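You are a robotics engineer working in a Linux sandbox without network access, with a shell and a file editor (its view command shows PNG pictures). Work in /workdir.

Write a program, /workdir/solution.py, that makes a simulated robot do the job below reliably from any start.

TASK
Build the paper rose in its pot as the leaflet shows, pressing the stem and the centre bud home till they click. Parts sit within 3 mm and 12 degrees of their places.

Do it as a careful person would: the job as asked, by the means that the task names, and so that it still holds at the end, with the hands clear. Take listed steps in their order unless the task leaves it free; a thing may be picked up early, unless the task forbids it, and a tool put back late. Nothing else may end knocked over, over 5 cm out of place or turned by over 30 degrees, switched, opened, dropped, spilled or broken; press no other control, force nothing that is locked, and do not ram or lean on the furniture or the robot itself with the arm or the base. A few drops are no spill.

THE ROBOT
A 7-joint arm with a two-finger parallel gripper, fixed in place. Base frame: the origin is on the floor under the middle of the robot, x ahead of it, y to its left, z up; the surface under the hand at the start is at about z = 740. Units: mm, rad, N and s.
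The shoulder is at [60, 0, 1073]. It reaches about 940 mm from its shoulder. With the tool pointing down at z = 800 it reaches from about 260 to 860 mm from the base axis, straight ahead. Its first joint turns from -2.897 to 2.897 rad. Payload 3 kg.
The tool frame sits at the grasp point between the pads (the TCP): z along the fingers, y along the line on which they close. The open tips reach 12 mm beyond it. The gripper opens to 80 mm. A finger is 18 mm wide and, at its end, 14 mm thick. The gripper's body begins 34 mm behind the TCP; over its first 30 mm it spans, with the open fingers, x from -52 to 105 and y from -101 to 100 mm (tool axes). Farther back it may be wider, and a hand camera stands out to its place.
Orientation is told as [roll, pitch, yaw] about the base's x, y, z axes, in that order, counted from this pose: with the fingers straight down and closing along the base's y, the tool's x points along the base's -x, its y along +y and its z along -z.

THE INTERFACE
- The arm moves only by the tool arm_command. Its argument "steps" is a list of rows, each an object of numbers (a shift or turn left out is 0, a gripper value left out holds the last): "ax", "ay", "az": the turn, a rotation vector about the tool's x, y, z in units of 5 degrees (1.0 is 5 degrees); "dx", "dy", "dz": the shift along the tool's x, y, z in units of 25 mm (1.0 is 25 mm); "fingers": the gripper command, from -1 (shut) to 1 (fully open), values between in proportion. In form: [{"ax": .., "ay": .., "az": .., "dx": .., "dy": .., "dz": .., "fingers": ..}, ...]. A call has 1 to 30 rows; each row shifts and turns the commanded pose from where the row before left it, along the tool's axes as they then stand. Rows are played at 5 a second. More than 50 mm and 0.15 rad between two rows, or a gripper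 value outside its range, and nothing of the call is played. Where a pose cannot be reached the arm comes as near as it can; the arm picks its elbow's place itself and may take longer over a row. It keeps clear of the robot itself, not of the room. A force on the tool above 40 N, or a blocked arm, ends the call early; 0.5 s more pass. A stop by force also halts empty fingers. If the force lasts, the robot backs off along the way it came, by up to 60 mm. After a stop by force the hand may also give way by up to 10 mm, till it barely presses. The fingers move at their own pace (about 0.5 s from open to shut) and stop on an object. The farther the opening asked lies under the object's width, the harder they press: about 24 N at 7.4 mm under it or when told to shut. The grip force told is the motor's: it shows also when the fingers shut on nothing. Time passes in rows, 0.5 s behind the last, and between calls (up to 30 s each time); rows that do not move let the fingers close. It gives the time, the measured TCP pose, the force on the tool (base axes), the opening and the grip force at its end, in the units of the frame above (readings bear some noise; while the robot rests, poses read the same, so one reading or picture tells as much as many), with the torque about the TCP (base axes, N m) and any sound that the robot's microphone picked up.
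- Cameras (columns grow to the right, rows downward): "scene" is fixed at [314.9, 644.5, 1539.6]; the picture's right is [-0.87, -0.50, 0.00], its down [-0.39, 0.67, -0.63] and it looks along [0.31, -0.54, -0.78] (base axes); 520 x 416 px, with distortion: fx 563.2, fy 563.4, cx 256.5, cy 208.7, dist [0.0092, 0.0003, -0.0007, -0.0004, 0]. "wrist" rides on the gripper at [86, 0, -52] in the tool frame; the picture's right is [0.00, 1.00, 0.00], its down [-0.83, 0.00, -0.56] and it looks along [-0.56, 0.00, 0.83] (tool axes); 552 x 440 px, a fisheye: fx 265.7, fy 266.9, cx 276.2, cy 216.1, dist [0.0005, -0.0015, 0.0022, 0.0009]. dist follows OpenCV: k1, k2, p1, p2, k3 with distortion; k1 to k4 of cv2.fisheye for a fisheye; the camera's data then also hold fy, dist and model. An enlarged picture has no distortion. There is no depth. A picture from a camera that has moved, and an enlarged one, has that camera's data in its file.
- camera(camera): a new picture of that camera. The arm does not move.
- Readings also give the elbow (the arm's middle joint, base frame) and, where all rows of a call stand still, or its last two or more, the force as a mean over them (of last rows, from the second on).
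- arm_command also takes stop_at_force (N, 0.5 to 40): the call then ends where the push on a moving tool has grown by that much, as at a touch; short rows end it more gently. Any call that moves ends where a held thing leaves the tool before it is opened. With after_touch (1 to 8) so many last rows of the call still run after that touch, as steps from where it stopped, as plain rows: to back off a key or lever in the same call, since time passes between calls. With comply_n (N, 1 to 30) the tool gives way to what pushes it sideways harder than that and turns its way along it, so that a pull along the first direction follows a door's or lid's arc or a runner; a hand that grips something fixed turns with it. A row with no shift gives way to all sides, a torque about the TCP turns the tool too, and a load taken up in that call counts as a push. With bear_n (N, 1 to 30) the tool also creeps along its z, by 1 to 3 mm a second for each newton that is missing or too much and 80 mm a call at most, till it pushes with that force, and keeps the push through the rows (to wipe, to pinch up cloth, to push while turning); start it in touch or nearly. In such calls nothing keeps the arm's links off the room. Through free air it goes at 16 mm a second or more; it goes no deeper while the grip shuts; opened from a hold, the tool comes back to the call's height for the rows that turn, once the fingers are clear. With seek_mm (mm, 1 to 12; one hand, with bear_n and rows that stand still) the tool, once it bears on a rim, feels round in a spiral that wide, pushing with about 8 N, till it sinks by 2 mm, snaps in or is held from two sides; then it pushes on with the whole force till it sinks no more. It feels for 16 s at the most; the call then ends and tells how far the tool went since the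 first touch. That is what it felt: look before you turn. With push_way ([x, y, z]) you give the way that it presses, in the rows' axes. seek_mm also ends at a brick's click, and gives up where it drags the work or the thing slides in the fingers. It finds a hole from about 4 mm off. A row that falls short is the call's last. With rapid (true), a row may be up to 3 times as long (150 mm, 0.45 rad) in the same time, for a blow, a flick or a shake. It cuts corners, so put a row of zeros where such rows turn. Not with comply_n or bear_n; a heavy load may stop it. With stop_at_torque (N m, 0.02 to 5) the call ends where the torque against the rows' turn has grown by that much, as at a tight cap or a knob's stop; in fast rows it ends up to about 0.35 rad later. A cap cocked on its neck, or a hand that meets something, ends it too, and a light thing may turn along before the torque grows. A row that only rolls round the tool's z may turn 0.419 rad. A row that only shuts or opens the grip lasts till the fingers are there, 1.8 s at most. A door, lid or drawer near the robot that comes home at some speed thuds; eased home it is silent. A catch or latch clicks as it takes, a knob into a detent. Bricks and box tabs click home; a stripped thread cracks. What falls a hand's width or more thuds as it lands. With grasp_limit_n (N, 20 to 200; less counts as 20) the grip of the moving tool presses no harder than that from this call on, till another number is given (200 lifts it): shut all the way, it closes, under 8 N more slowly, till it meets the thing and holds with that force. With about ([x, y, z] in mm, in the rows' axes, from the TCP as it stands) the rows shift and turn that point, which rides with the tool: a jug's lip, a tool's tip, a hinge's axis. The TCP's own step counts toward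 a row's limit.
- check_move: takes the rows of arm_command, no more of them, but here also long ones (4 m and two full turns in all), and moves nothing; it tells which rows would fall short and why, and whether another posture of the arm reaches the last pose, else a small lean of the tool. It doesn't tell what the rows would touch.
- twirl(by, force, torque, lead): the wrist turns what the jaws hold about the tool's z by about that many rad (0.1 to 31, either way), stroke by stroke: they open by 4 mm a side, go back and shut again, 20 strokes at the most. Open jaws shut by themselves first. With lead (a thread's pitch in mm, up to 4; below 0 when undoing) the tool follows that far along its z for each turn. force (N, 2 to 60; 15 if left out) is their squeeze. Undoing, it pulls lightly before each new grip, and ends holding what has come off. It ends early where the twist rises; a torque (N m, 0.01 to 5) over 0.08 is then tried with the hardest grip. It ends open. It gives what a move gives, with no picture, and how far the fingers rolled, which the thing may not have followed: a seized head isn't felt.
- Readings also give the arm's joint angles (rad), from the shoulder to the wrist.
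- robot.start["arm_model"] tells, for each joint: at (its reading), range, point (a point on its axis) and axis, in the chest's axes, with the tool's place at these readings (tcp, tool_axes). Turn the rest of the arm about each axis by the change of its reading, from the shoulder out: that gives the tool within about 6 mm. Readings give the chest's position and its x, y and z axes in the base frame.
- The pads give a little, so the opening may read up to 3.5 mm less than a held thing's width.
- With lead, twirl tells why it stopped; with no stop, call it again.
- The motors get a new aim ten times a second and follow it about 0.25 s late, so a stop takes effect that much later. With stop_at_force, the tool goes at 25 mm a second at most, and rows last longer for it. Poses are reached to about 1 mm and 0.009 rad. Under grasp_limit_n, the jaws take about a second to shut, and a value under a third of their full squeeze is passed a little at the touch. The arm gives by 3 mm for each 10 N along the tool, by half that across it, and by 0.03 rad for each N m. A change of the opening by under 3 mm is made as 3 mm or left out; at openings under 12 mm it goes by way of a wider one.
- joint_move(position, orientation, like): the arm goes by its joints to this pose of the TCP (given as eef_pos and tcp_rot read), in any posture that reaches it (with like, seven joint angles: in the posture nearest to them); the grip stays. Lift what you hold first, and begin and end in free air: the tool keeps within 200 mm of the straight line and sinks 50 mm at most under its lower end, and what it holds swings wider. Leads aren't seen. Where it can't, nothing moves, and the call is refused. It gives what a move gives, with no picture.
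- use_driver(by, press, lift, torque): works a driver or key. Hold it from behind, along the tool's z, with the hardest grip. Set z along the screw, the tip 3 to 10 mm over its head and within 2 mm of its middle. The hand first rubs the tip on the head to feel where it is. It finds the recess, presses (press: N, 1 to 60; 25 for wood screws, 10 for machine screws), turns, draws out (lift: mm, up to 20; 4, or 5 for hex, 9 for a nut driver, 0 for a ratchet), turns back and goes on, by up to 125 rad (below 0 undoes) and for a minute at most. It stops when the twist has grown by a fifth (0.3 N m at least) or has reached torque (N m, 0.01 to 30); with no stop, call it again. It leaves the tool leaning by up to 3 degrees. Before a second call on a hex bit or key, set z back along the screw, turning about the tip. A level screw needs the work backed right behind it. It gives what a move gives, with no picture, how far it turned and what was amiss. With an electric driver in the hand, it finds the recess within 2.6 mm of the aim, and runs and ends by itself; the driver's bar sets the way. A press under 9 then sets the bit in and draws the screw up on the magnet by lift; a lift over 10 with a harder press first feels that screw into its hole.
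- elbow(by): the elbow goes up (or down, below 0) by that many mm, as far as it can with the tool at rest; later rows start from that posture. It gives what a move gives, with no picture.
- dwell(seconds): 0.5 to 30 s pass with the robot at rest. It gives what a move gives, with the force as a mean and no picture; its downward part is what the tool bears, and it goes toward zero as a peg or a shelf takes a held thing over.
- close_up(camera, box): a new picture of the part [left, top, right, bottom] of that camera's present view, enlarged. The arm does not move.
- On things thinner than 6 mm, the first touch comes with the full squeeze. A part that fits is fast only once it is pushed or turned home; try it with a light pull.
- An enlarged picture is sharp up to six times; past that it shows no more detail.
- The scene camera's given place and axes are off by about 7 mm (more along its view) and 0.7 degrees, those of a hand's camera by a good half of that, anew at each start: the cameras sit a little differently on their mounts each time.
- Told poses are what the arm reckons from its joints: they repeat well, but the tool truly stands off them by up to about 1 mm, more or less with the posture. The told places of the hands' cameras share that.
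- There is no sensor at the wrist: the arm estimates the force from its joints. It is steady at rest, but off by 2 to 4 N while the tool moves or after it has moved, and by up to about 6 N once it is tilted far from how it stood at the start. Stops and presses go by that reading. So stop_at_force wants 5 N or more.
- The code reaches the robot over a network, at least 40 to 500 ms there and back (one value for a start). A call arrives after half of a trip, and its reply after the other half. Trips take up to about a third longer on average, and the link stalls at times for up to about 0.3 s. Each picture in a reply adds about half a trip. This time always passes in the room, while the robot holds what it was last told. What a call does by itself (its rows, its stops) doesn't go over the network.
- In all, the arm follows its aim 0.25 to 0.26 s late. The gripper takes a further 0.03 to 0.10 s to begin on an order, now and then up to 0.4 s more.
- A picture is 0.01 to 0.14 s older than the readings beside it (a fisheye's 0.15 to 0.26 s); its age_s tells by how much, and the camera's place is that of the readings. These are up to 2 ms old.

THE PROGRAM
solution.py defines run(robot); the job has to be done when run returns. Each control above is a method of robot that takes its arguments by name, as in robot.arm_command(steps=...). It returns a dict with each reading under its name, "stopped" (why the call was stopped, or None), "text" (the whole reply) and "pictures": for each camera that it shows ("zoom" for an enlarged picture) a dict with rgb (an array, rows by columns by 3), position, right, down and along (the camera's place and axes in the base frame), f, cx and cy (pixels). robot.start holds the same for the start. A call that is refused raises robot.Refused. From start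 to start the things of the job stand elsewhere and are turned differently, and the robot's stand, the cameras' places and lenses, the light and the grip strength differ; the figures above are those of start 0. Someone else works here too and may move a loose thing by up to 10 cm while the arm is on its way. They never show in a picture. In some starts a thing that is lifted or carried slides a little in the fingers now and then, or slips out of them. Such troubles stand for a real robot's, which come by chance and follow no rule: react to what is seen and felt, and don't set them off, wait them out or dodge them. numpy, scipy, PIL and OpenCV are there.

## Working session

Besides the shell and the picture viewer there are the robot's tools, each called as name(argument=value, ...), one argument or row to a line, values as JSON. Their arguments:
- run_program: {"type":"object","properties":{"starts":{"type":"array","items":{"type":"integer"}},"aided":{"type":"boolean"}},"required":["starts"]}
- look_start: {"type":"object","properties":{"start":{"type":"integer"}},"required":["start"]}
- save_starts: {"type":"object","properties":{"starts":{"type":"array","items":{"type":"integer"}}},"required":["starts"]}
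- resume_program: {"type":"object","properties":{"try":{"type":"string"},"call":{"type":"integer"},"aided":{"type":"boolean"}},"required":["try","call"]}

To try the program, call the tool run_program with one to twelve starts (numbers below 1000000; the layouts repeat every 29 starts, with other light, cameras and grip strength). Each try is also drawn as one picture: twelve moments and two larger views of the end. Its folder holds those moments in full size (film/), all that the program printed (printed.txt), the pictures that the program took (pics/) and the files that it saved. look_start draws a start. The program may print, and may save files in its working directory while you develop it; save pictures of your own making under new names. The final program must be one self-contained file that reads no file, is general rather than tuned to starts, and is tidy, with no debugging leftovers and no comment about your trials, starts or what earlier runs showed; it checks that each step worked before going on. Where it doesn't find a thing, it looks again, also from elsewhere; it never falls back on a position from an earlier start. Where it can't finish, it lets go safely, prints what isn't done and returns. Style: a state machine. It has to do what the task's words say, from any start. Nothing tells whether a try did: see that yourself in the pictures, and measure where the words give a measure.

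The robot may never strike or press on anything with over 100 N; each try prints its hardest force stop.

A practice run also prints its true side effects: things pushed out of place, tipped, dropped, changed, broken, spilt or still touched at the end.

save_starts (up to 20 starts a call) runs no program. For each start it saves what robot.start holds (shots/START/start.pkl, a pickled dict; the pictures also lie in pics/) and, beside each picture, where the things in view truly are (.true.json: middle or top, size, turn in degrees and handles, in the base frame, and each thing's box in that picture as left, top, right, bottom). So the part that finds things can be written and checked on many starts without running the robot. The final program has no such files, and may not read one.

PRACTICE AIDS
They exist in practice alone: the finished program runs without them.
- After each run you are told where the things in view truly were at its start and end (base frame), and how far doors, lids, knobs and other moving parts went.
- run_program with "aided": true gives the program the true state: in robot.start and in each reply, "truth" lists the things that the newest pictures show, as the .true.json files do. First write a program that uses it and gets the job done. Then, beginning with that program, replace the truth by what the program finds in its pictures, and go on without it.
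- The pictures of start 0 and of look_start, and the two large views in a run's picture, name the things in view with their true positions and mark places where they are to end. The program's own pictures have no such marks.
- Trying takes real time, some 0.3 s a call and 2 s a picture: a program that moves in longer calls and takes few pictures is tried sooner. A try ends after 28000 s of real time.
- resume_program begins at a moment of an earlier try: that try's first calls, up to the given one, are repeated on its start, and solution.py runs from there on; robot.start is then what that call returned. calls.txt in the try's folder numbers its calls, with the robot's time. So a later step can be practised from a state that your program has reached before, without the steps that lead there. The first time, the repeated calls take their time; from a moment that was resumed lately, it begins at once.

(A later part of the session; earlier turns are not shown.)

```bash
cd /workdir && cat src/m6_build.py
```

```text
# ---------------------------------------------------------------- the state machine

CLEAR, HOVER = 28, 4         # heights over the stem's tip at which a part is measured and lined up
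SEARCH = [(0, 0), (1.1, 0), (-1.1, 0), (0, 1.1), (0, -1.1), (2.2, 0), (-2.2, 0), (1.3, 1.3), (-1.3, -1.3),
          (1.3, -1.3), (-1.3, 1.3)]
SETBACKS_FOR_A_PART, SETBACKS_IN_ALL = 8, 24


class Builder:
    """Each state is a method that does one step, checks it and returns the next state."""

    def __init__(self, robot):
        self.robot = robot
        self.arm = Arm(robot)
        self.eye = Eye(self.arm)
        self.site = Site(pose())
        self.pilot = Pilot(self.arm, self.eye, self.site)
        self.planner = Planner(self.arm, self.eye, self.site)
        self.calibrated = self.bud_seen = False
        self.part = STEM            # the part being dealt with
        self.grip = None            # the grip chosen for it
        self.hold = None            # its pose in the tool frame while it is held
        self.misjudged = None       # the error with which pictures give that pose
        self.goal = None            # the pose in which it begins to go on
        self.presses = 0            # how often it has been pressed since it went on
        self.setbacks = []          # the part that was due at each setback
        self.not_found = []         # (part, place) where a close look did not find that part

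    def run(self):
        state = self.find_board
        while state:
            try:
                state = state()
            except (Setback, self.robot.Refused) as trouble:
                print(f"{self.part.name}: {trouble}")
                if state == self.give_up:
                    break
                self.setbacks.append(self.due())
                hopeless = (self.setbacks.count(self.due()) > SETBACKS_FOR_A_PART
                            or len(self.setbacks) > SETBACKS_IN_ALL)
                state = self.give_up if hopeless else self.recover
        missing = [part.name for part in PARTS if part not in self.site.placed]
        print("Not done: " + ", ".join(missing) if missing else "The rose is built.")

    def due(self):
        return next((part for part in PARTS if part not in self.site.placed), None)

    # ------------------------------------------------------------ finding things

    def find_board(self):
        height = TABLE_TOP + BOARD_THICKNESS
        views = [View(self.robot.camera(camera="scene")["pictures"]["scene"])]
        if len(self.setbacks) % 2 and not self.calibrated:
            views = []
            for way in yawed(rad([-40, 10, 60])):
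                self.arm.move(pose(way @ HAND_DOWN, way @ [440, 0, height + 380]))
                views.append(self.eye.wide())
        board = board_from_afar(views, height)
        if board is None:
            raise Setback("the board is not in sight")
        self.site.set_board(board)
        self.site.trace_board(self.overviews())
        self.site.loose = {} if self.site.placed else {STEM: self.site.board @ pose(place=HOLDER_ON_BOARD)}
        return self.calibrate

    def overviews(self, y=-60):
        places = [-220, 0, 220]
        if self.site.on_board(self.arm.tool[:3, 3])[0] > 0:
            places.reverse()
        return [self.pilot.overview(x, y) for x in places]

    def calibrate(self):
        """Finds the pot and the camera's true place on the hand from views of the pot from several sides."""
        site, pot, views = self.site, self.site.pot[:3, 3], []
        for turns, distance, columns in (([90, 70, 110, -110], 190, [-25, 25]), ([-30, -15, 0], 190, [-25, 25]),
                                         ([-15, 0], 340, [0])):
            rotations = tool_rotations(outward_leans(pot, [0, 10, 20]), bearing(pot) + rad(turns))
            views += self.pilot.look(pot, 62, self.pilot.viewpoints(pot, rotations, [-12], [distance], columns))
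        views = [view.behind(site.rose((POT,))) for view in views] if site.placed else views
        fits = {depth: Fit(POT, site.pot, [view.moved_to(view.told @ pose(place=depth * UP)) for view in views],
                           [8, 8, 0.3, 1e-3, 1e-3, 1e-4], 0, 14, [3, 3, 6, 0.006, 0.006, 0.006],
                           (None, None, 8, 6, 4, 3, 2, 2)) for depth in (0, 4, -4, 8, -8)}
        depth = max(fits, key=lambda depth: fits[depth].quality)
        if fits[depth].quality < 0.45:
            raise Setback("the pot is not where it seemed to be")
        self.eye.correction = pose(place=depth * UP) @ fits[depth].correction
        site.set_board(shifted(site.board, (fits[depth].frame[:3, 3] - pot) * [1, 1, 0]))
        self.calibrated = True
        return self.survey

    def survey(self):
        """Tells from wide pictures which part lies where, looking farther afield while one is missing."""
        site, views = self.site, []
        in_holder = STEM not in site.placed and not any(part is STEM for part, _ in self.not_found)
        wanted = [part for part in PARTS if part not in site.placed and not (part is STEM and in_holder)]
        for y in (-60, -300):
            views += self.overviews(y)
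            blobs = site.survey(views)
            cost = np.full((len(wanted), len(blobs) + len(wanted)), 12.0)
            for (i, part), (j, blob) in product(enumerate(wanted), enumerate(blobs)):
                misses = sum(other is part and norm(place - blob.place) < 25 for other, place in self.not_found)
                cost[i, j] = blob.mismatch(part) + 3 * misses
            site.loose = {wanted[i]: blobs[j].frame(wanted[i], site.board)
                          for i, j in zip(*linear_sum_assignment(cost)) if j < len(blobs)}
            if len(site.loose) == len(wanted):
                break
        if in_holder:
            site.loose[STEM] = site.board @ pose(place=HOLDER_ON_BOARD)
        site.map_clutter()
        return self.choose

    def choose(self):
        """Takes the parts in the leaflet's order, but sees early whether the rose would shut the bud in."""
        if self.due() is None:
            return self.finish
        self.part = self.due()
        if self.part is SPRIG and BUD in self.site.loose and not self.bud_seen:
            self.part, self.bud_seen = BUD, True
        return self.locate

    def locate(self):
        """Measures the part's pose in two enlarged pictures."""
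        part, site = self.part, self.site
        if part not in site.loose and self.setbacks.count(part) % 2:
            return self.verify
        guess = site.loose.get(part, pose(turn([0, rad(90) * (part is STEM), 0]), site.pot[:3, 3]))
        target = place_of(guess, part.shape.middle)
        turned = rad(25) * (self.setbacks.count(self.due()) % 3 - 1 if self.setbacks else 0)
        if part is STEM and tilt_of(guess) < 0.2:
            views = self.pilot.look_twice(place_of(guess, 85 * UP), 28, turned)
            fit = Fit(STEM_TIP, guess, views, [3, 3, 1, 0.02, 0.02, 1e-4], STEM_LENGTH, 8)
        else:
            views = self.pilot.look_twice(target, part.shape.radius + 12, turned)
            fit = pose_on_table(part, views, site.tint, target, site.levels(target, part.shape.radius))
        if fit is None or fit.quality < 0.5:
            self.not_found.append((part, target))
            raise Setback("it is not where it was expected")
        site.loose[part] = site.rested(part, fit.frame)
        if part is not self.due() and Planner(self.arm, self.eye, site.before_last()).grips(part, site.loose[part]):
            return self.choose
        return self.reach

    # ------------------------------------------------------------ picking up

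    def reach(self):
        """Brings the open hand to the part and makes sure that the part is still there."""
        part, frame = self.part, self.site.loose[self.part]
        for self.grip in self.planner.grips(part, frame)[:12]:
            tool = frame @ self.grip.tool
            self.arm.set_opening(self.grip.width + GAPE)
            if self.pilot.travel(tool @ pose(place=-APPROACH * UP), then=[tool, shifted(tool, 45 * UP)]):
                break
        else:
            raise Setback("no grip is in reach")
        view = self.eye.zoom(place_of(frame, part.shape.middle), part.shape.radius + 8)
        fit = Fit(part.shape, frame, [view], [2, 2, 0.7, 0.03, 0.03, 0.1], part.grip[2], 3)
        if fit.quality < 0.4:
            raise Setback("it has moved")
        self.site.loose[part] = fit.frame
        return self.grasp

    def grasp(self):
        part, arm, site = self.part, self.arm, self.site
        frame = site.loose[part]
        tool = pose(arm.aim[:3, :3], (frame @ self.grip.tool)[:3, 3])
        arm.move_exactly(tool @ pose(place=-22 * UP))
        if arm.feel(arm.aim @ pose(place=22 * UP), 8, 3):
            raise Setback("the hand met something on its way to the grip")
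        arm.set_opening(0, grasp_limit_n=20)
        if not max(self.grip.width - 8, 3) < arm.width < self.grip.width + 3:
            arm.set_opening(self.grip.width + GAPE)
            raise Setback("the fingers did not close on it as they should")
        self.set_hold(inv(arm.tool) @ site.loose.pop(part))
        self.gauge_hold()
        on_stem = norm((frame[:3, 3] - site.mouth())[:2]) < 5
        arm.move(shifted(arm.aim, (site.mouth()[2] - frame[2, 3] + 15 if on_stem else 45) * UP), 15)
        return self.inspect

    def set_hold(self, hold):
        self.hold = hold
        self.pilot.load = np.zeros((0, 3)) if hold is None else carried(hold, self.part.shape.points[::5])

    def gauge_hold(self):
        """One picture tells a part's distance poorly, so its error is noted while the part still lies where it was."""
        self.misjudged = np.zeros(3)
        frame, quality = self.fit_hold([0])
        seen, known = [place_of(hold, self.part.shape.middle) for hold in (frame, self.hold)]
        ray = (seen - self.eye.mount[:3, 3]) / norm(seen - self.eye.mount[:3, 3])
        if quality > 0.55 and norm(seen - known) < 4:
            self.misjudged = 0.8 * ray * (ray @ (seen - known))

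    def fit_hold(self, pitches):
        """The held part's pose and the quality of its fit, tried as turned in the fingers by those degrees."""
        part, best = self.part, None
        view = self.eye.zoom(place_of(self.arm.tool @ self.hold, part.shape.middle), part.shape.radius + 8)
        view = view.behind(self.site.rose()).moved_to(self.eye.mount)
        pads = pose(place=7 * UP)
        for pitch in rad(pitches):
            guess = shifted(pads @ pose(turn([0, pitch, 0])) @ inv(pads) @ self.hold, self.misjudged)
            fit = Fit(part.shape, guess, [view], [2, 1.5, 2, 0.06, 0.12, 0.1], part.grip[2])
            best = fit if best is None or fit.quality > best.quality else best
            if best.quality > part.clear_fit:
                break
        return shifted(best.frame, -self.misjudged), best.quality

    def measure_hold(self):
        frame, quality = self.fit_hold([0, -8, 8, -18, 18, -30, 30, -45, 45])
        if quality < 0.5:
            raise Setback("it cannot be made out in the hand")
        self.set_hold(frame)

    def inspect(self):
        """Measures how the part sits in the hand, and sees whether it can go on like that."""
        self.measure_hold()
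        if self.part is not self.due():
            return self.put_down
        return self.aim

    def put_down(self):
        """Sets the part on a free spot, from which it can be taken in a better way."""
        for tool in self.planner.put_downs(self.part, self.hold)[:10]:
            if self.pilot.travel(shifted(tool, 35 * UP), then=[tool]):
                break
        else:
            raise Setback("there is no spot to put it down")
        self.arm.move(shifted(tool, 8 * UP))
        self.arm.feel(shifted(tool, -0.5 * UP), 6)
        self.site.loose[self.part] = self.let_go()
        return self.choose

    def let_go(self):
        """Opens the fingers a little and rises clear; returns the pose in which the part was left."""
        frame = self.arm.tool @ self.hold
        self.arm.set_opening(self.arm.width + GAPE)
        self.set_hold(None)
        self.rise()
        return frame

    def rise(self):
        """Goes straight up till the hand and its load are clear of what is under them."""
        tools = shifted(self.arm.aim, np.outer(np.arange(30, 131, 10), UP))
        room = Room(self.site)
        clear = room.gap(tools, self.pilot.points(), room.wide) > 15
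        self.arm.move(tools[np.argmax(np.r_[clear[:-1], True])], 15)

    # ------------------------------------------------------------ putting on

    def aim(self):
        """Measures where the stem's tip, or the hole in the pot, is with the hand turned as it will be there."""
        part, site = self.part, self.site
        tools, cost = self.planner.mountings(part, inv(self.hold)[None])
        for tool in tools[0, ranked(cost[0])[:5]]:
            if self.planner.depth(part, tool) >= 3 and self.pilot.can_travel(shifted(tool, CLEAR * UP), [tool]):
                break
        else:
            return self.put_down
        radius = 62 if part is STEM else 40 if tool_tilt(tool) > rad(30) else 22
        views = self.pilot.look_like(site.mouth(), radius, tool)
        views = [view.behind(part.shape.mesh_at(view.camera @ inv(self.eye.mount) @ self.hold)) for view in views]
        if part is STEM:
            guess = site.pot
            fit = Fit(POT, guess, views, [3, 3, 0.5, 1e-3, 1e-3, 1e-4], 0)
        else:
            guess = site.placed[STEM]
            fit = Fit(STEM_TIP, guess, [view.behind(site.rose((STEM,))) for view in views],
                      [2, 2, 0.5, 1e-3, 1e-3, 1e-4], STEM_LENGTH, 3)
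            if fit.quality < 0.45:
                guess = site.pot
                rose = site.rose()
                fit = Fit(Shape([(carried(inv(guess), rose[0]), rose[1])]), guess, views,
                          [2, 2, 0.7, 1e-3, 1e-3, 1e-4], STEM_TOP, 3)
        if fit.quality < 0.35:
            raise Setback("the place where it goes on cannot be made out")
        self.goal = shifted(tool @ self.hold, (fit.frame - guess)[:3, 3])
        return self.thread

    def thread(self):
        """Lowers the part on to the stem, or the stem into the pot, trying a little aside where it misses."""
        part, arm = self.part, self.arm
        sight = (self.goal @ inv(self.hold) @ self.eye.mount)[:3, 3] - self.goal[:3, 3]
        for offset in SEARCH:
            goal = shifted(self.goal, yawed(bearing(sight)) @ (*offset, 0))
            if not self.pilot.travel(shifted(goal @ inv(self.hold), CLEAR * UP)):
                raise Setback("there is no way to the pot")
            self.measure_hold()
            tool = goal @ inv(self.hold)
            depth = self.planner.depth(part, tool)
            if depth < 2.5 or angle_between(tool, arm.aim) > rad(15):
                raise Setback("it has turned in the hand")
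            arm.move(shifted(tool, CLEAR * UP))
            arm.move_exactly(shifted(tool, HOVER * UP))
            arm.clicked = False
            arm.feel(shifted(arm.aim, -(HOVER + min(depth, 8)) * UP), 6)
            sunk = goal[2, 3] - (arm.tool @ self.hold)[2, 3]
            if sunk > min(depth - 1, 2.6) and self.is_on(goal):
                arm.feel(shifted(arm.aim, -(depth - sunk) * UP), 6, 3)
                return self.push_stem if part is STEM else self.release
            arm.move(shifted(arm.aim, (sunk + CLEAR) * UP), 15)
        raise Setback("it does not go on")

    def is_on(self, goal):
        """Whether the part has sunk with the hand, rather than given way in the fingers."""
        frame, quality = self.fit_hold([0])
        sunk = goal[2, 3] - (self.arm.tool @ frame)[2, 3]
        return quality < 0.45 or (sunk > 1.5 and angle_between(frame, self.hold) < rad(6))

    def push_stem(self):
        if not self.arm.clicked:
            self.arm.feel(shifted(self.arm.aim, -10 * UP), 20)
        return self.release

    def release(self):
        part, site = self.part, self.site
        frame = self.arm.tool @ self.hold
        site.loose[part], self.presses = frame, 0
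        self.let_go()
        return self.press if part is BUD or (part is STEM and not self.arm.clicked) else self.verify

    def press(self):
        """Pushes the stem or the bud home with the shut fingertips."""
        part, arm = self.part, self.arm
        home = place_of(self.site.home(part), (STEM_LENGTH if part is STEM else BUD_LENGTH) * UP) + 12 * UP
        self.presses += 1
        arm.set_opening(0)
        for rotation in tool_rotations(outward_leans(home, [0, 8]), bearing(home) + rad([0, 90])):
            if self.pilot.travel(pose(rotation, home + 30 * UP), then=[pose(rotation, home)]):
                break
        else:
            raise Setback("it cannot be reached to press it")
        arm.move(pose(rotation, home + 14 * UP))
        for force in (12, 22, 30):
            arm.feel(pose(rotation, home - 10 * UP), force)
            if arm.clicked:
                break
            arm.move(shifted(arm.aim, 5 * UP))
        arm.move(pose(rotation, home + 30 * UP))
        arm.set_opening(40)
        return self.verify

    def verify(self):
        """Looks whether the part is in its seat; if it is on but not seated, it is taken again."""
        part, site = self.part, self.site
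        fit = self.fit_on_rose(site.loose.pop(part, site.home(part)))
        home = site.home(part)
        if fit.quality < 0.45:
            raise Setback("it is not to be seen in its place")
        high = fit.frame[2, 3] - home[2, 3]
        snaps = part is STEM or part is BUD
        if snaps and high < 5 and not self.arm.clicked and self.presses < 2:
            return self.press
        if high < (1 + 1.2 * self.arm.clicked if snaps else 2.2) and difference(part, home, fit.frame) < rad(9):
            site.placed[part] = fit.frame
            return self.choose
        site.loose[part] = fit.frame
        return self.reach

    def fit_on_rose(self, left):
        """The fit of the part on the stem, or of the stem in the pot, where it was left in about that pose."""
        part, site = self.part, self.site
        home = site.home(part)
        target = place_of(home, (STEM_LENGTH - 5) * UP if part is STEM else part.shape.middle)
        upright = pose(yawed(bearing(target)) @ HAND_DOWN, target)
        views = self.pilot.look_like(target, 30 if part is STEM else part.shape.radius + 12, upright)
        views = [view.behind(site.rose()) for view in views]
        yaw = lean_and_yaw(left[:3, :3])[1]
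        turns = [0] + list(np.arange(1, part.period / rad(12) - 0.1) * rad(12))
        best = None
        for high, turned in product((0, 4, 9, 16), turns):
            guess = pose(yawed(yaw + turned), home[:3, 3] + high * UP)
            if part is STEM:
                fit = Fit(STEM_TIP, guess, views, [2, 2, 3, 0.02, 0.02, 1e-4], STEM_LENGTH)
            else:
                fit = Fit(part.shape, guess, views, [1, 1, 3, 0.06, 0.06, 0.15], 0, 3)
            best = fit if best is None or fit.quality > best.quality else best
            if best.quality > 0.68:
                break
        return best

    # ------------------------------------------------------------ setbacks and endings

    def recover(self):
        """Gets clear, sees whether the part is still in the hand, and goes on from there."""
        self.arm.settle()
        self.arm.aim = self.arm.tool.copy()
        if not self.calibrated:
            return self.find_board
        if self.arm.width < 3:
            self.set_hold(None)
        self.rise()
        if self.hold is None:
            return self.survey if self.setbacks.count(self.due()) % 3 else self.find_board
        return self.put_down if self.setbacks.count(self.due()) % 3 == 0 else self.inspect

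    def finish(self):
        self.arm.move(shifted(self.arm.aim, 40 * UP))

    def give_up(self):
        if self.hold is not None:
            self.put_down()
        return None


def run(robot):
    Builder(robot).run()
```

```bash
cd /workdir && cat src/m2_shapes.py src/m3_fit.py
```

```text
# ---------------------------------------------------------------- shapes

def sheet(points, closed=False):
    """Corners and triangles of a grid of points, closed into a tube if asked."""
    rows, columns = points.shape[:2]
    i, j = np.meshgrid(np.arange(rows - 1), np.arange(columns - (not closed)), indexing="ij")
    k = (j + 1) % columns
    quads = np.stack([i * columns + j, i * columns + k, (i + 1) * columns + k, (i + 1) * columns + j], -1)
    quads = quads.reshape(-1, 4)
    return points.reshape(-1, 3), np.r_[quads[:, [0, 1, 2]], quads[:, [0, 2, 3]]]


def joined(meshes):
    starts = np.cumsum([0] + [len(corners) for corners, _ in meshes])
    return (np.concatenate([corners for corners, _ in meshes]),
            np.concatenate([triangles + start for (_, triangles), start in zip(meshes, starts)]))


def lathe(profile, count=20):
    angle = np.arange(count) * 2 * np.pi / count
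    r, z = np.array(profile, float).T[..., None]
    return sheet(np.stack([r * np.cos(angle), r * np.sin(angle), z + 0 * angle], -1), closed=True)


def around(mesh, count):
    return [(mesh[0] @ yawed(k * 2 * np.pi / count).T, mesh[1]) for k in range(count)]


def box_mesh(low, high):
    corners = np.array(list(product(*zip(low, high))), float)
    quads = np.array([[0, 1, 3, 2], [4, 6, 7, 5], [0, 4, 5, 1], [2, 3, 7, 6], [0, 2, 6, 4], [1, 5, 7, 3]])
    return corners, np.r_[quads[:, [0, 1, 2]], quads[:, [0, 2, 3]]]


def leaf(inner, outer, low, high, arch, width, bulge, count):
    along, across = np.linspace(0, 1, count)[:, None], np.array([-1.0, 0.0, 1.0])
    x = inner + (outer - inner) * along + 0 * across
    y = width * np.sin(np.pi * (0.02 + 0.975 * along) ** bulge) * across
    return sheet(np.stack([x, y, low + (high - low) * along + 4 * arch * along * (1 - along) + 0 * across], -1))


def cup(rim, disc, round2, round4, skew, flat, flare, span, belly, waist, foot, top):
    """Five overlapping petals round a disc with a hole."""
    u, v = np.linspace(-1, 1, 9), np.array([0, 0.2, 0.45, 0.75, 1])[:, None]
    z = foot + (top - round2 * u ** 2 - round4 * u ** 4 - foot) * v
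    h = (z - foot) / (top - foot)
    r = disc + (rim - disc) * h * (1 + (1 - h) * (belly + waist * (1 - 2 * h)))
    r = r + v ** 0.5 * (skew * u + flat * u ** 2) + v ** 4 * flare * u ** 2
    petal = sheet(np.stack([r * np.cos(u * span), r * np.sin(u * span), z], -1))
    return around(petal, 5) + [lathe([(3.35, 0), (disc, 0), (disc, 2.5), (3.35, 2.5), (3.35, 0)])]


def tube(profile):
    """A turned part with a hole for the stem."""
    return lathe([(3.35, 0)] + profile + [(3.35, profile[-1][1]), (3.35, 0)])


def finger_boxes(opening):
    """The fingers in the tool frame, each as the box of its tip and that of its wider root."""
    boxes = []
    for side in (-1, 1):
        for half, near, far, back, front in ((9, 0, 14.5, -7, 12), (10.5, 4, 27, -36, -7)):
            left, right = sorted(side * (opening / 2 + y) for y in (near, far))
            boxes.append(((-half, left, back), (half, right, front)))
    return boxes


HAND_BOXES = [((-32, -102, -100), (32, 102, -35)),      # body
              ((-52, -17, -90), (-32, 17, -43)),        # connector
              ((32, -15, -100), (105, 15, -56)),        # camera boom
              ((72, -17, -56), (90, 17, -44)),          # lens
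              ((-50, -50, -270), (50, 50, -100))]       # wrist


def surface_points(boxes, spacing):
    points = []
    for low, high in boxes:
        grid = np.stack(np.meshgrid(*[np.linspace(a, b, int(np.ceil((b - a) / spacing)) + 1)
                                      for a, b in zip(low, high)]), -1).reshape(-1, 3)
        points.append(grid[((grid == low) | (grid == high)).any(1)])
    return np.concatenate(points)


class Shape:
    """A mesh with its edges. Only those between the `matched` heights are looked for in pictures."""

    def __init__(self, meshes, matched=(-np.inf, np.inf)):
        self.corners, self.triangles = joined(meshes)
        faces = {}
        for face, (a, b, c) in enumerate(self.triangles.tolist()):
            for edge in ((a, b), (b, c), (c, a)):
                faces.setdefault(tuple(sorted(edge)), []).append(face)
        self.edges = np.array(list(faces))
        self.sides = np.array([(pair[0], pair[-1]) for pair in faces.values()])
        heights = self.corners[self.edges, 2]
        self.clean = ((heights >= matched[0]) & (heights <= matched[1])).all(1)
        a, b, c = self.corners[self.triangles].transpose(1, 0, 2)
        self.normals = np.cross(b - a, c - a)
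        areas = norm(self.normals, axis=1) + 1e-12
        self.normals /= areas[:, None]
        self.creased = (self.normals[self.sides[:, 0]] * self.normals[self.sides[:, 1]]).sum(1) < 0.75
        self.middle = np.array([0, 0, (self.corners[:, 2].min() + self.corners[:, 2].max()) / 2])
        self.radius = norm(self.corners - self.middle, axis=1).max()
        random = np.random.default_rng(0)
        chosen = random.choice(len(areas), 1500, p=areas / areas.sum())
        self.points = (random.dirichlet([1, 1, 1], 1500)[..., None] * self.corners[self.triangles[chosen]]).sum(1)
        self.points = np.r_[self.corners, self.points]

    def mesh_at(self, frame):
        return carried(frame, self.corners), self.triangles


@dataclass(eq=False)
class Part:
    name: str
    shape: Shape
    colour: str
    size: tuple             # length and breadth of its outline from above
    seat: float             # height of its base over the pot's rim when it is in place
    width: float            # across the place where it is gripped
    grip: tuple             # that place, with the fingers closing along y
    floor: float            # the fingers stay this far over its base
    period: float = 0       # the turn after which it looks the same; 0 if any does
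    phase: float = 0        # yaw of a petal or leaf from the board's long side when it is in place
    clear_fit: float = 0.8  # the quality of a fit that leaves no doubt


def layer(name, colour, size, seat, width, floor, phase, *petal):
    return Part(name + " petal layer", Shape(cup(*petal)), colour, size, seat, width, (0, 0, 21), floor, FIFTH,
                phase, 0.63)


FIFTH = 2 * np.pi / 5
STEM_LENGTH, STEM_TOP, BUD_LENGTH = 98, 74, 32
STEM_MESH = lathe([(0.01, 0), (2.3, 0), (3, 1), (3, 72), (3, 97), (2.3, 98), (0.01, 98)], 16)
STEM_TIP = Shape([STEM_MESH], matched=(70, 99))
STEM = Part("stem", Shape([STEM_MESH]), "green", (100, 8), STEM_TOP - STEM_LENGTH, 6, (0, 0, 91), 70)
SPRIG = Part("leaf sprig", Shape(around(leaf(4.86, 44, 8.2, 24.4, 0.8, 12, 0.83, 9), 2)
                                 + [tube([(6.5, 0), (6.5, 29.8)])]), "green", (88, 25), 0, 13, (0, 0, 27), 10, np.pi)
CALYX = Part("calyx", Shape(around(leaf(9, 21.26, 18.64, 12.95, 0.26, 4, 0.85, 7), 5)
                            + [tube([(6.56, 0), (7, 7.63), (10.46, 16.72), (10.46, 19.7)])]),
             "green", (39, 35), 30, 39, (0, 2, 14), 5, FIFTH)
LAYERS = [
    layer("white", "white", (62, 59), 50, 61, 9, 0,
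          30.81, 15.04, 4.44, 2.87, 0.29, 0.46, 0.84, 0.71, 1.03, 0.5, -0.59, 22.87),
    layer("cream", "cream", (55, 51), 53, 52, 10, FIFTH / 2,
          26.55, 12.89, 3.59, 4.75, 0.33, 0.42, 0.88, 0.72, 0.99, 0.48, -0.55, 22.76),
    layer("pale pink", "pink", (47, 43), 56, 44, 11, 0,
          22.46, 10.83, 4.79, 2.45, 0.34, 0.07, 1.49, 0.7, 0.98, 0.84, 0.36, 22.98),
    layer("deep pink", "magenta", (40, 36), 59, 35.5, 12.5, FIFTH / 2,
          18.22, 8.73, 3.87, 4.57, 0.21, 0.23, 1.63, 0.73, 0.92, 1.12, 0.59, 22.77),
    layer("red", "red", (31, 27), 62, 27.5, 14, 0,
          13.94, 6.67, 2.83, 5.75, 0.32, 0.14, 1.58, 0.75, 0.74, 1.08, 1.18, 22.88)]
BUD_PROFILE = [(3.35, 9), (3.35, 0), (5.6, 0), (7.5, 4.95), (8.3, 11.1), (7.7, 18.5), (6, 18.6), (8, 21), (7.3, 25.5),
               (4.5, 30.5), (0.01, 30.5)]
BUD = Part("centre bud", Shape([lathe(BUD_PROFILE)], matched=(0, 18.55)), "red", (31, 18), 65, 17, (0, 0, 25), 16)
PARTS = [STEM, SPRIG, CALYX] + LAYERS + [BUD]

POT = Shape([lathe([(37, -40), (43, -6.4), (45.9, -6.4), (45.9, 0.6), (42.2, 0.6), (42, -1.1), (5.5, -1.1), (3.3, -3.4),
                    (3.3, -20)], 40)])
TABLE_TOP, BOARD_SIZE, BOARD_THICKNESS, POT_HEIGHT = 740, np.array([600, 260]), 9, 50
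POT_ON_BOARD, HOLDER_ON_BOARD = np.array([0, 40, POT_HEIGHT]), np.array([-105, 70, 0])
PEGS_ON_BOARD = [(-205, 58, 0), (125, 58, 0), (225, 58, 0), (-215, -50, 0), (-115, -50, 0), (30, -70, 0),
                 (125, -50, 0), (225, -50, 0)]


# ---------------------------------------------------------------- fitting shapes to enlarged pictures

CONTRASTS = np.array([[1 / 3, 1 / 3, 1 / 3], [1.3, -1.3, 0], [-0.65, -0.65, 1.3]], np.float32).T


def depths(view, pixels, triangles):
    """The depth of the first of the triangles (camera frame) at each pixel; huge where there is none."""
    rays = np.c_[(pixels - view.centre) / view.focus, np.ones(len(pixels))]
    duals = np.cross(np.roll(triangles, -1, 1), np.roll(triangles, -2, 1))
    duals /= (duals[:, 0] * triangles[:, 0]).sum(1)[:, None, None] + 1e-9
    a, b, c = rays @ duals.transpose(1, 2, 0)
    return 1 / np.where((a >= 0) & (b >= 0) & (c >= 0), a + b + c, 0).max(1, initial=1e-9)


class Outline:
    """Points on the edges that a shape shows in a view: their places, pixels, normals and weights."""

    def __init__(self, shape, frame, view, spacing=9):
        seen_from = inv(view.camera) @ frame
        corners = carried(seen_from, shape.corners)
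        facing = (shape.normals @ seen_from[:3, :3].T * corners[shape.triangles[:, 0]]).sum(1) > 0
        one, other = shape.sides.T
        chosen = np.flatnonzero(((one == other) | (facing[one] != facing[other]) | shape.creased) & shape.clean)
        ends = view.pixels(corners)[shape.edges[chosen]]
        runs = ends[:, 1] - ends[:, 0]
        marks = np.r_[0, np.cumsum(norm(runs, axis=1))]
        steps = np.linspace(0, len(chosen), int(min(marks[-1] / spacing, 900)) + 2)
        steps = np.interp(steps * marks[-1] / len(chosen), marks, np.arange(len(marks)))[1:-1]
        index = steps.astype(int)
        start, end = corners[shape.edges[chosen[index]]].transpose(1, 0, 2)
        local = start + (end - start) * (steps - index)[:, None]
        pixels, depth = view.pixels(local), local[:, 2]
        normals = runs[index] @ [[0, -1], [1, 0]] / norm(runs[index], axis=1, keepdims=True)

        far, near = -np.sort([-depths(view, pixels + side * normals, corners[shape.triangles])
                              for side in (1.2, -1.2)], 0)
        keep = (near > depth - 1.2) | ((far > depth + 1.5) & (near > depth - 4))
        keep &= (far > depth + 3) | shape.creased[chosen[index]]
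        keep &= ((pixels > 6) & (pixels < view.size - 6)).all(1) & (depth > 10)
        for side in (4, -4):
            keep &= depths(view, pixels + side * normals, view.blockers) > depth
        self.local, self.pixels, self.normals = local[keep], pixels[keep], normals[keep]
        self.weights = np.where(far[keep] > 1e8, 1, 0.36)
        self.scale = view.focus[0] / max(place_of(seen_from, shape.middle)[2], 10)

    def best_shift(self, view, reach):
        """The shift in pixels, up to `reach` mm, that lays the outline best on the picture's edges."""
        n = int(reach * self.scale / 2) + 1
        maps = np.pad(view.edge_maps, ((0, 0), (n, n), (n, n)))
        ways = np.round(bearing(self.normals) * 8 / np.pi).astype(int) % 8
        votes = np.zeros((2 * n + 1, 2 * n + 1))
        for way, (x, y) in zip(ways, np.round(self.pixels / 2).astype(int)):
            votes += maps[way, y:y + 2 * n + 1, x:x + 2 * n + 1]
        shifts = np.stack(np.meshgrid(*[np.arange(-n, n + 1)] * 2), -1).reshape(-1, 2)
        return 2.0 * shifts[np.argmax(votes.ravel() * (1 - 0.15 * (shifts ** 2).sum(1) / n ** 2))]

    def nearest_edges(self, view, spread):
        """How far along its normal each point finds an edge (pixels), and how sure that is (0 to 1)."""
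        offsets = np.arange(-2.5 * spread - 1, 2.5 * spread + 1.1, 0.5)
        lines = self.pixels[:, None] + self.normals[:, None] * offsets[:, None]
        along = self.normals[:, None] @ [[0, 1], [-1, 0]]
        profile = sum(sampled(view.smooth, lines + k * along) for k in (-3, -1.5, 0, 1.5, 3)) / 5
        slope = 2 * ndimage.gaussian_filter1d(profile, 2, axis=1, order=1)
        steep = norm(slope @ CONTRASTS, axis=2)
        contrast = norm(slope / (ndimage.gaussian_filter1d(profile, 4, axis=1) + 12) @ CONTRASTS, axis=2)
        peak = (steep[:, 1:-1] >= steep[:, :-2]) & (steep[:, 1:-1] > steep[:, 2:])
        sure = peak * (contrast / (contrast + 0.04))[:, 1:-1] ** 2
        i, k = np.arange(len(sure)), (sure * np.exp(-0.5 * (offsets[1:-1] / spread) ** 2)).argmax(1)
        a, b, c = steep[i, k], steep[i, k + 1], steep[i, k + 2]
        return offsets[k + 1] + np.clip(0.25 * (a - c) / np.minimum(a - 2 * b + c, -1e-9), -0.5, 0.5), sure[i, k]


class Fit:
    """The pose of a shape that best explains the edges in some views.

    `doubt` tells how far the first guess may be off: three shifts of the point at height `pivot` on
    the shape's axis, then three turns, in the axes in which the cameras' poses are given. With
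    `mount_doubt` the camera's place on the hand is corrected too. `quality` is the share of the
    outline that lies on edges, in the worst view.
    """

    def __init__(self, shape, guess, views, doubt, pivot=None, reach=4.0, mount_doubt=(1e-6,) * 6,
                 spreads=(None, 8, 6, 4, 3, 2, 2)):
        self.shape, self.guess, self.views = shape, guess, views
        self.pivot = place_of(guess, shape.middle if pivot is None else pivot * UP)
        self.doubt = np.r_[doubt, mount_doubt, np.full(3 * len(views), 0.25 if len(views) > 1 else 1e-6)]
        self.change = np.zeros(len(self.doubt))
        self.quality = 0.0
        for spread in spreads:
            if not self.improve(spread, reach):
                self.quality = 0.0
                break

    @property
    def frame(self):
        rotation = turn(self.change[3:6])
        return pose(rotation, self.pivot + self.change[:3] - rotation @ self.pivot) @ self.guess

    @property
    def correction(self):
        return pose(turn(self.change[9:12]), self.change[6:9])

    def improve(self, spread, reach):
        """One round of finding edges and moving the shape to them; False if too little of it shows."""
        rows, errors, weights, shares = [], [], [], []
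        for number, view in enumerate(self.views):
            own = slice(12 + 3 * number, 15 + 3 * number)
            view = view.moved_to(shifted(view.camera @ self.correction, self.change[own]))
            outline = Outline(self.shape, self.frame, view)
            if len(outline.weights) < 12:
                return False
            if spread:
                offsets, sure = outline.nearest_edges(view, spread)
            else:
                offsets, sure = outline.normals @ outline.best_shift(view, reach), 1
            local, normals = outline.local, outline.normals
            slopes = np.c_[normals, -(normals * local[:, :2]).sum(1) / local[:, 2]]
            outer = slopes @ view.camera[:3, :3].T
            levers = carried(view.camera, local) - self.pivot - self.change[:3]
            row = np.zeros((len(local), len(self.doubt)))
            row[:, :12] = np.c_[outer, np.cross(levers, outer), -slopes, -np.cross(local, slopes)]
            row[:, own] = -outer
            rows.append(row)
            errors.append(offsets * local[:, 2] / view.focus[0])
            weights.append(outline.weights * sure)
            on_edge = np.minimum(sure / 0.3, 1) * np.exp(-0.5 * (errors[-1] / 0.35) ** 2)
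            shares.append(np.average(on_edge, weights=outline.weights))
        self.quality = min(shares)
        rows, errors, weights = np.concatenate(rows), np.concatenate(errors), np.concatenate(weights) / 0.4 ** 2
        step = np.zeros(len(self.doubt))
        for _ in range(6):
            trust = weights / (1 + ((errors - rows @ step) / (0.07 * (spread or 100))) ** 2)
            normal = rows.T @ (rows * trust[:, None]) + np.diag(self.doubt ** -2)
            step = np.linalg.solve(normal, rows.T @ (trust * errors) - self.change / self.doubt ** 2)
        self.change = self.change + step
        return True


def silhouette(part, view, tint, target, shade):
    """The patch of the part's colour that an enlarged view shows at the target, or None.
    What is darker than most of it by more than `shade` (a logarithm) is left out."""
    red, blue, light = colours(cv2.GaussianBlur(view.rgb, (0, 0), 1.2 if part is SPRIG else 2), tint)
    mask = colour_mask(part.colour, red, blue)
    local = view.local(target)
    near = np.zeros(mask.shape, np.uint8)
    scale = view.focus[0] / local[2]
    cv2.circle(near, tuple(view.pixels(local).astype(int).tolist()), int(part.shape.radius * scale), 1, -1)
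    near = near.astype(bool)
    if (mask & near).any():
        mask &= light > np.percentile(light[mask & near], 75) - shade
    if part is SPRIG:
        labels, count = ndimage.label(ndimage.distance_transform_edt(~mask) < 2.5 * scale)
    else:
        thinnest = 0.5 if part is CALYX else 1.6
        core = ndimage.distance_transform_edt(mask) > thinnest * scale
        labels, count = ndimage.label(ndimage.distance_transform_edt(~core) < thinnest * scale + 1)
    areas = np.bincount(labels[near & mask], minlength=count + 1)[1:]
    if not count or areas.max() < 100 * scale ** 2:
        return None
    return ndimage.binary_fill_holes(mask & (labels == areas.argmax() + 1))


def all_rotations(period, count=300):
    """Rotations spread evenly over all that look different; the first ones stand upright."""
    index = np.arange(count)
    leans = np.arccos(1 - 2 * index / (count - 1))[:, None] * yawed(2.39996 * index)[..., 0]
    return (turn(leans)[:, None] @ yawed(np.arange(0, max(period, 0.1) - 1e-6, rad(9)))).reshape(-1, 3, 3)


def matched_frames(part, views, masks, target):
    """Poses of the part in all rotations, each laid on the silhouettes, and its misfit in mm."""
    rotations, ways = all_rotations(part.period), yawed(np.arange(24) * np.pi / 12)[:, :2, 0]
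    frames = pose(rotations, target - rotations @ part.shape.middle)
    corners = part.shape.corners[norm(part.shape.corners[:, :2], axis=1) > 3.4].astype(np.float32)
    rims = [cv2.convexHull(cv2.findNonZero(mask.astype(np.uint8)))[:, 0] for mask in masks]
    for _ in range(3):
        rows, errors, shown = [], [], []
        for view, rim in zip(views, rims):
            pixels = view.pixels(carried((inv(view.camera) @ frames).astype(np.float32), corners))
            outmost = rim[(rim @ ways.T).argmax(0)]
            scale = view.focus[0] / view.local(target)[2]
            slopes = np.c_[ways, -(ways * (outmost - view.centre) / view.focus).sum(1)]
            rows.append(slopes @ view.camera[:3, :3].T)
            errors.append(((outmost * ways).sum(1) - (ways @ flipped(pixels)).max(2)) / scale)
            shown.append((pixels, scale))
        errors = np.concatenate(errors, 1)
        frames = shifted(frames, errors @ np.linalg.pinv(np.concatenate(rows)).T)
    misfit = abs(errors).mean(1)
    for mask, (pixels, scale) in zip(masks, shown):
        outside = sampled(ndimage.distance_transform_edt(~mask).astype(np.float32), pixels) / scale
        misfit += 3 * outside.mean(1) / len(masks)
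    return frames, misfit


def difference(part, a, b):
    """The angle between poses of a part, up to its symmetry."""
    lean, yaw = lean_and_yaw(flipped(a[..., :3, :3]) @ b[..., :3, :3])
    return np.hypot(norm(lean, axis=-1), wrapped(yaw, part.period) if part.period else 0)


def roughness(part, frame, views, height):
    """How strong the edges are that the views show at that height of the part's axis."""
    spots = carried(frame, np.array(list(product((-2.5, 0, 2.5), repeat=3))) + height * UP)[None]
    return np.mean([sampled(view.edge_maps.max(0), view.pixels(view.local(spots)) / 2).mean() for view in views])


def pose_on_table(part, views, tint, target, levels):
    """The fit of a loose part to two views, or None. It is likely to rest between those two levels."""

    def floating(frames):
        lowest = (frames[..., 2, :3] @ part.shape.corners.T).min(-1) + frames[..., 2, 3]
        return np.clip(np.maximum(levels[0] - lowest, lowest - levels[1]) - 1.5, 0, 5)

    def merit(fit):
        frills = roughness(part, fit.frame, views, 24) - roughness(part, fit.frame, views, 9) if part is BUD else 0
        return fit.quality - 0.02 * floating(fit.frame) + frills

    fits = []
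    for shade in (0.55, 9, 0.3) if part.colour == "white" else (9, 0.55):
        masks = [silhouette(part, view, tint, target, shade) for view in views]
        if any(mask is None for mask in masks):
            continue
        frames, misfit = matched_frames(part, views, masks, target)
        misfit += 0.1 * floating(frames)
        for _ in range(7):
            frame = frames[misfit.argmin()]
            misfit[difference(part, frame, frames) < rad(20)] = np.inf
            fits.append(Fit(part.shape, frame, views, [3, 3, 3, 0.2, 0.2, 0.2], spreads=(12, 8, 6, 4, 3, 2, 2)))
        if max(fit.quality for fit in fits) > part.clear_fit:
            break
    return max(fits, key=merit, default=None)
```

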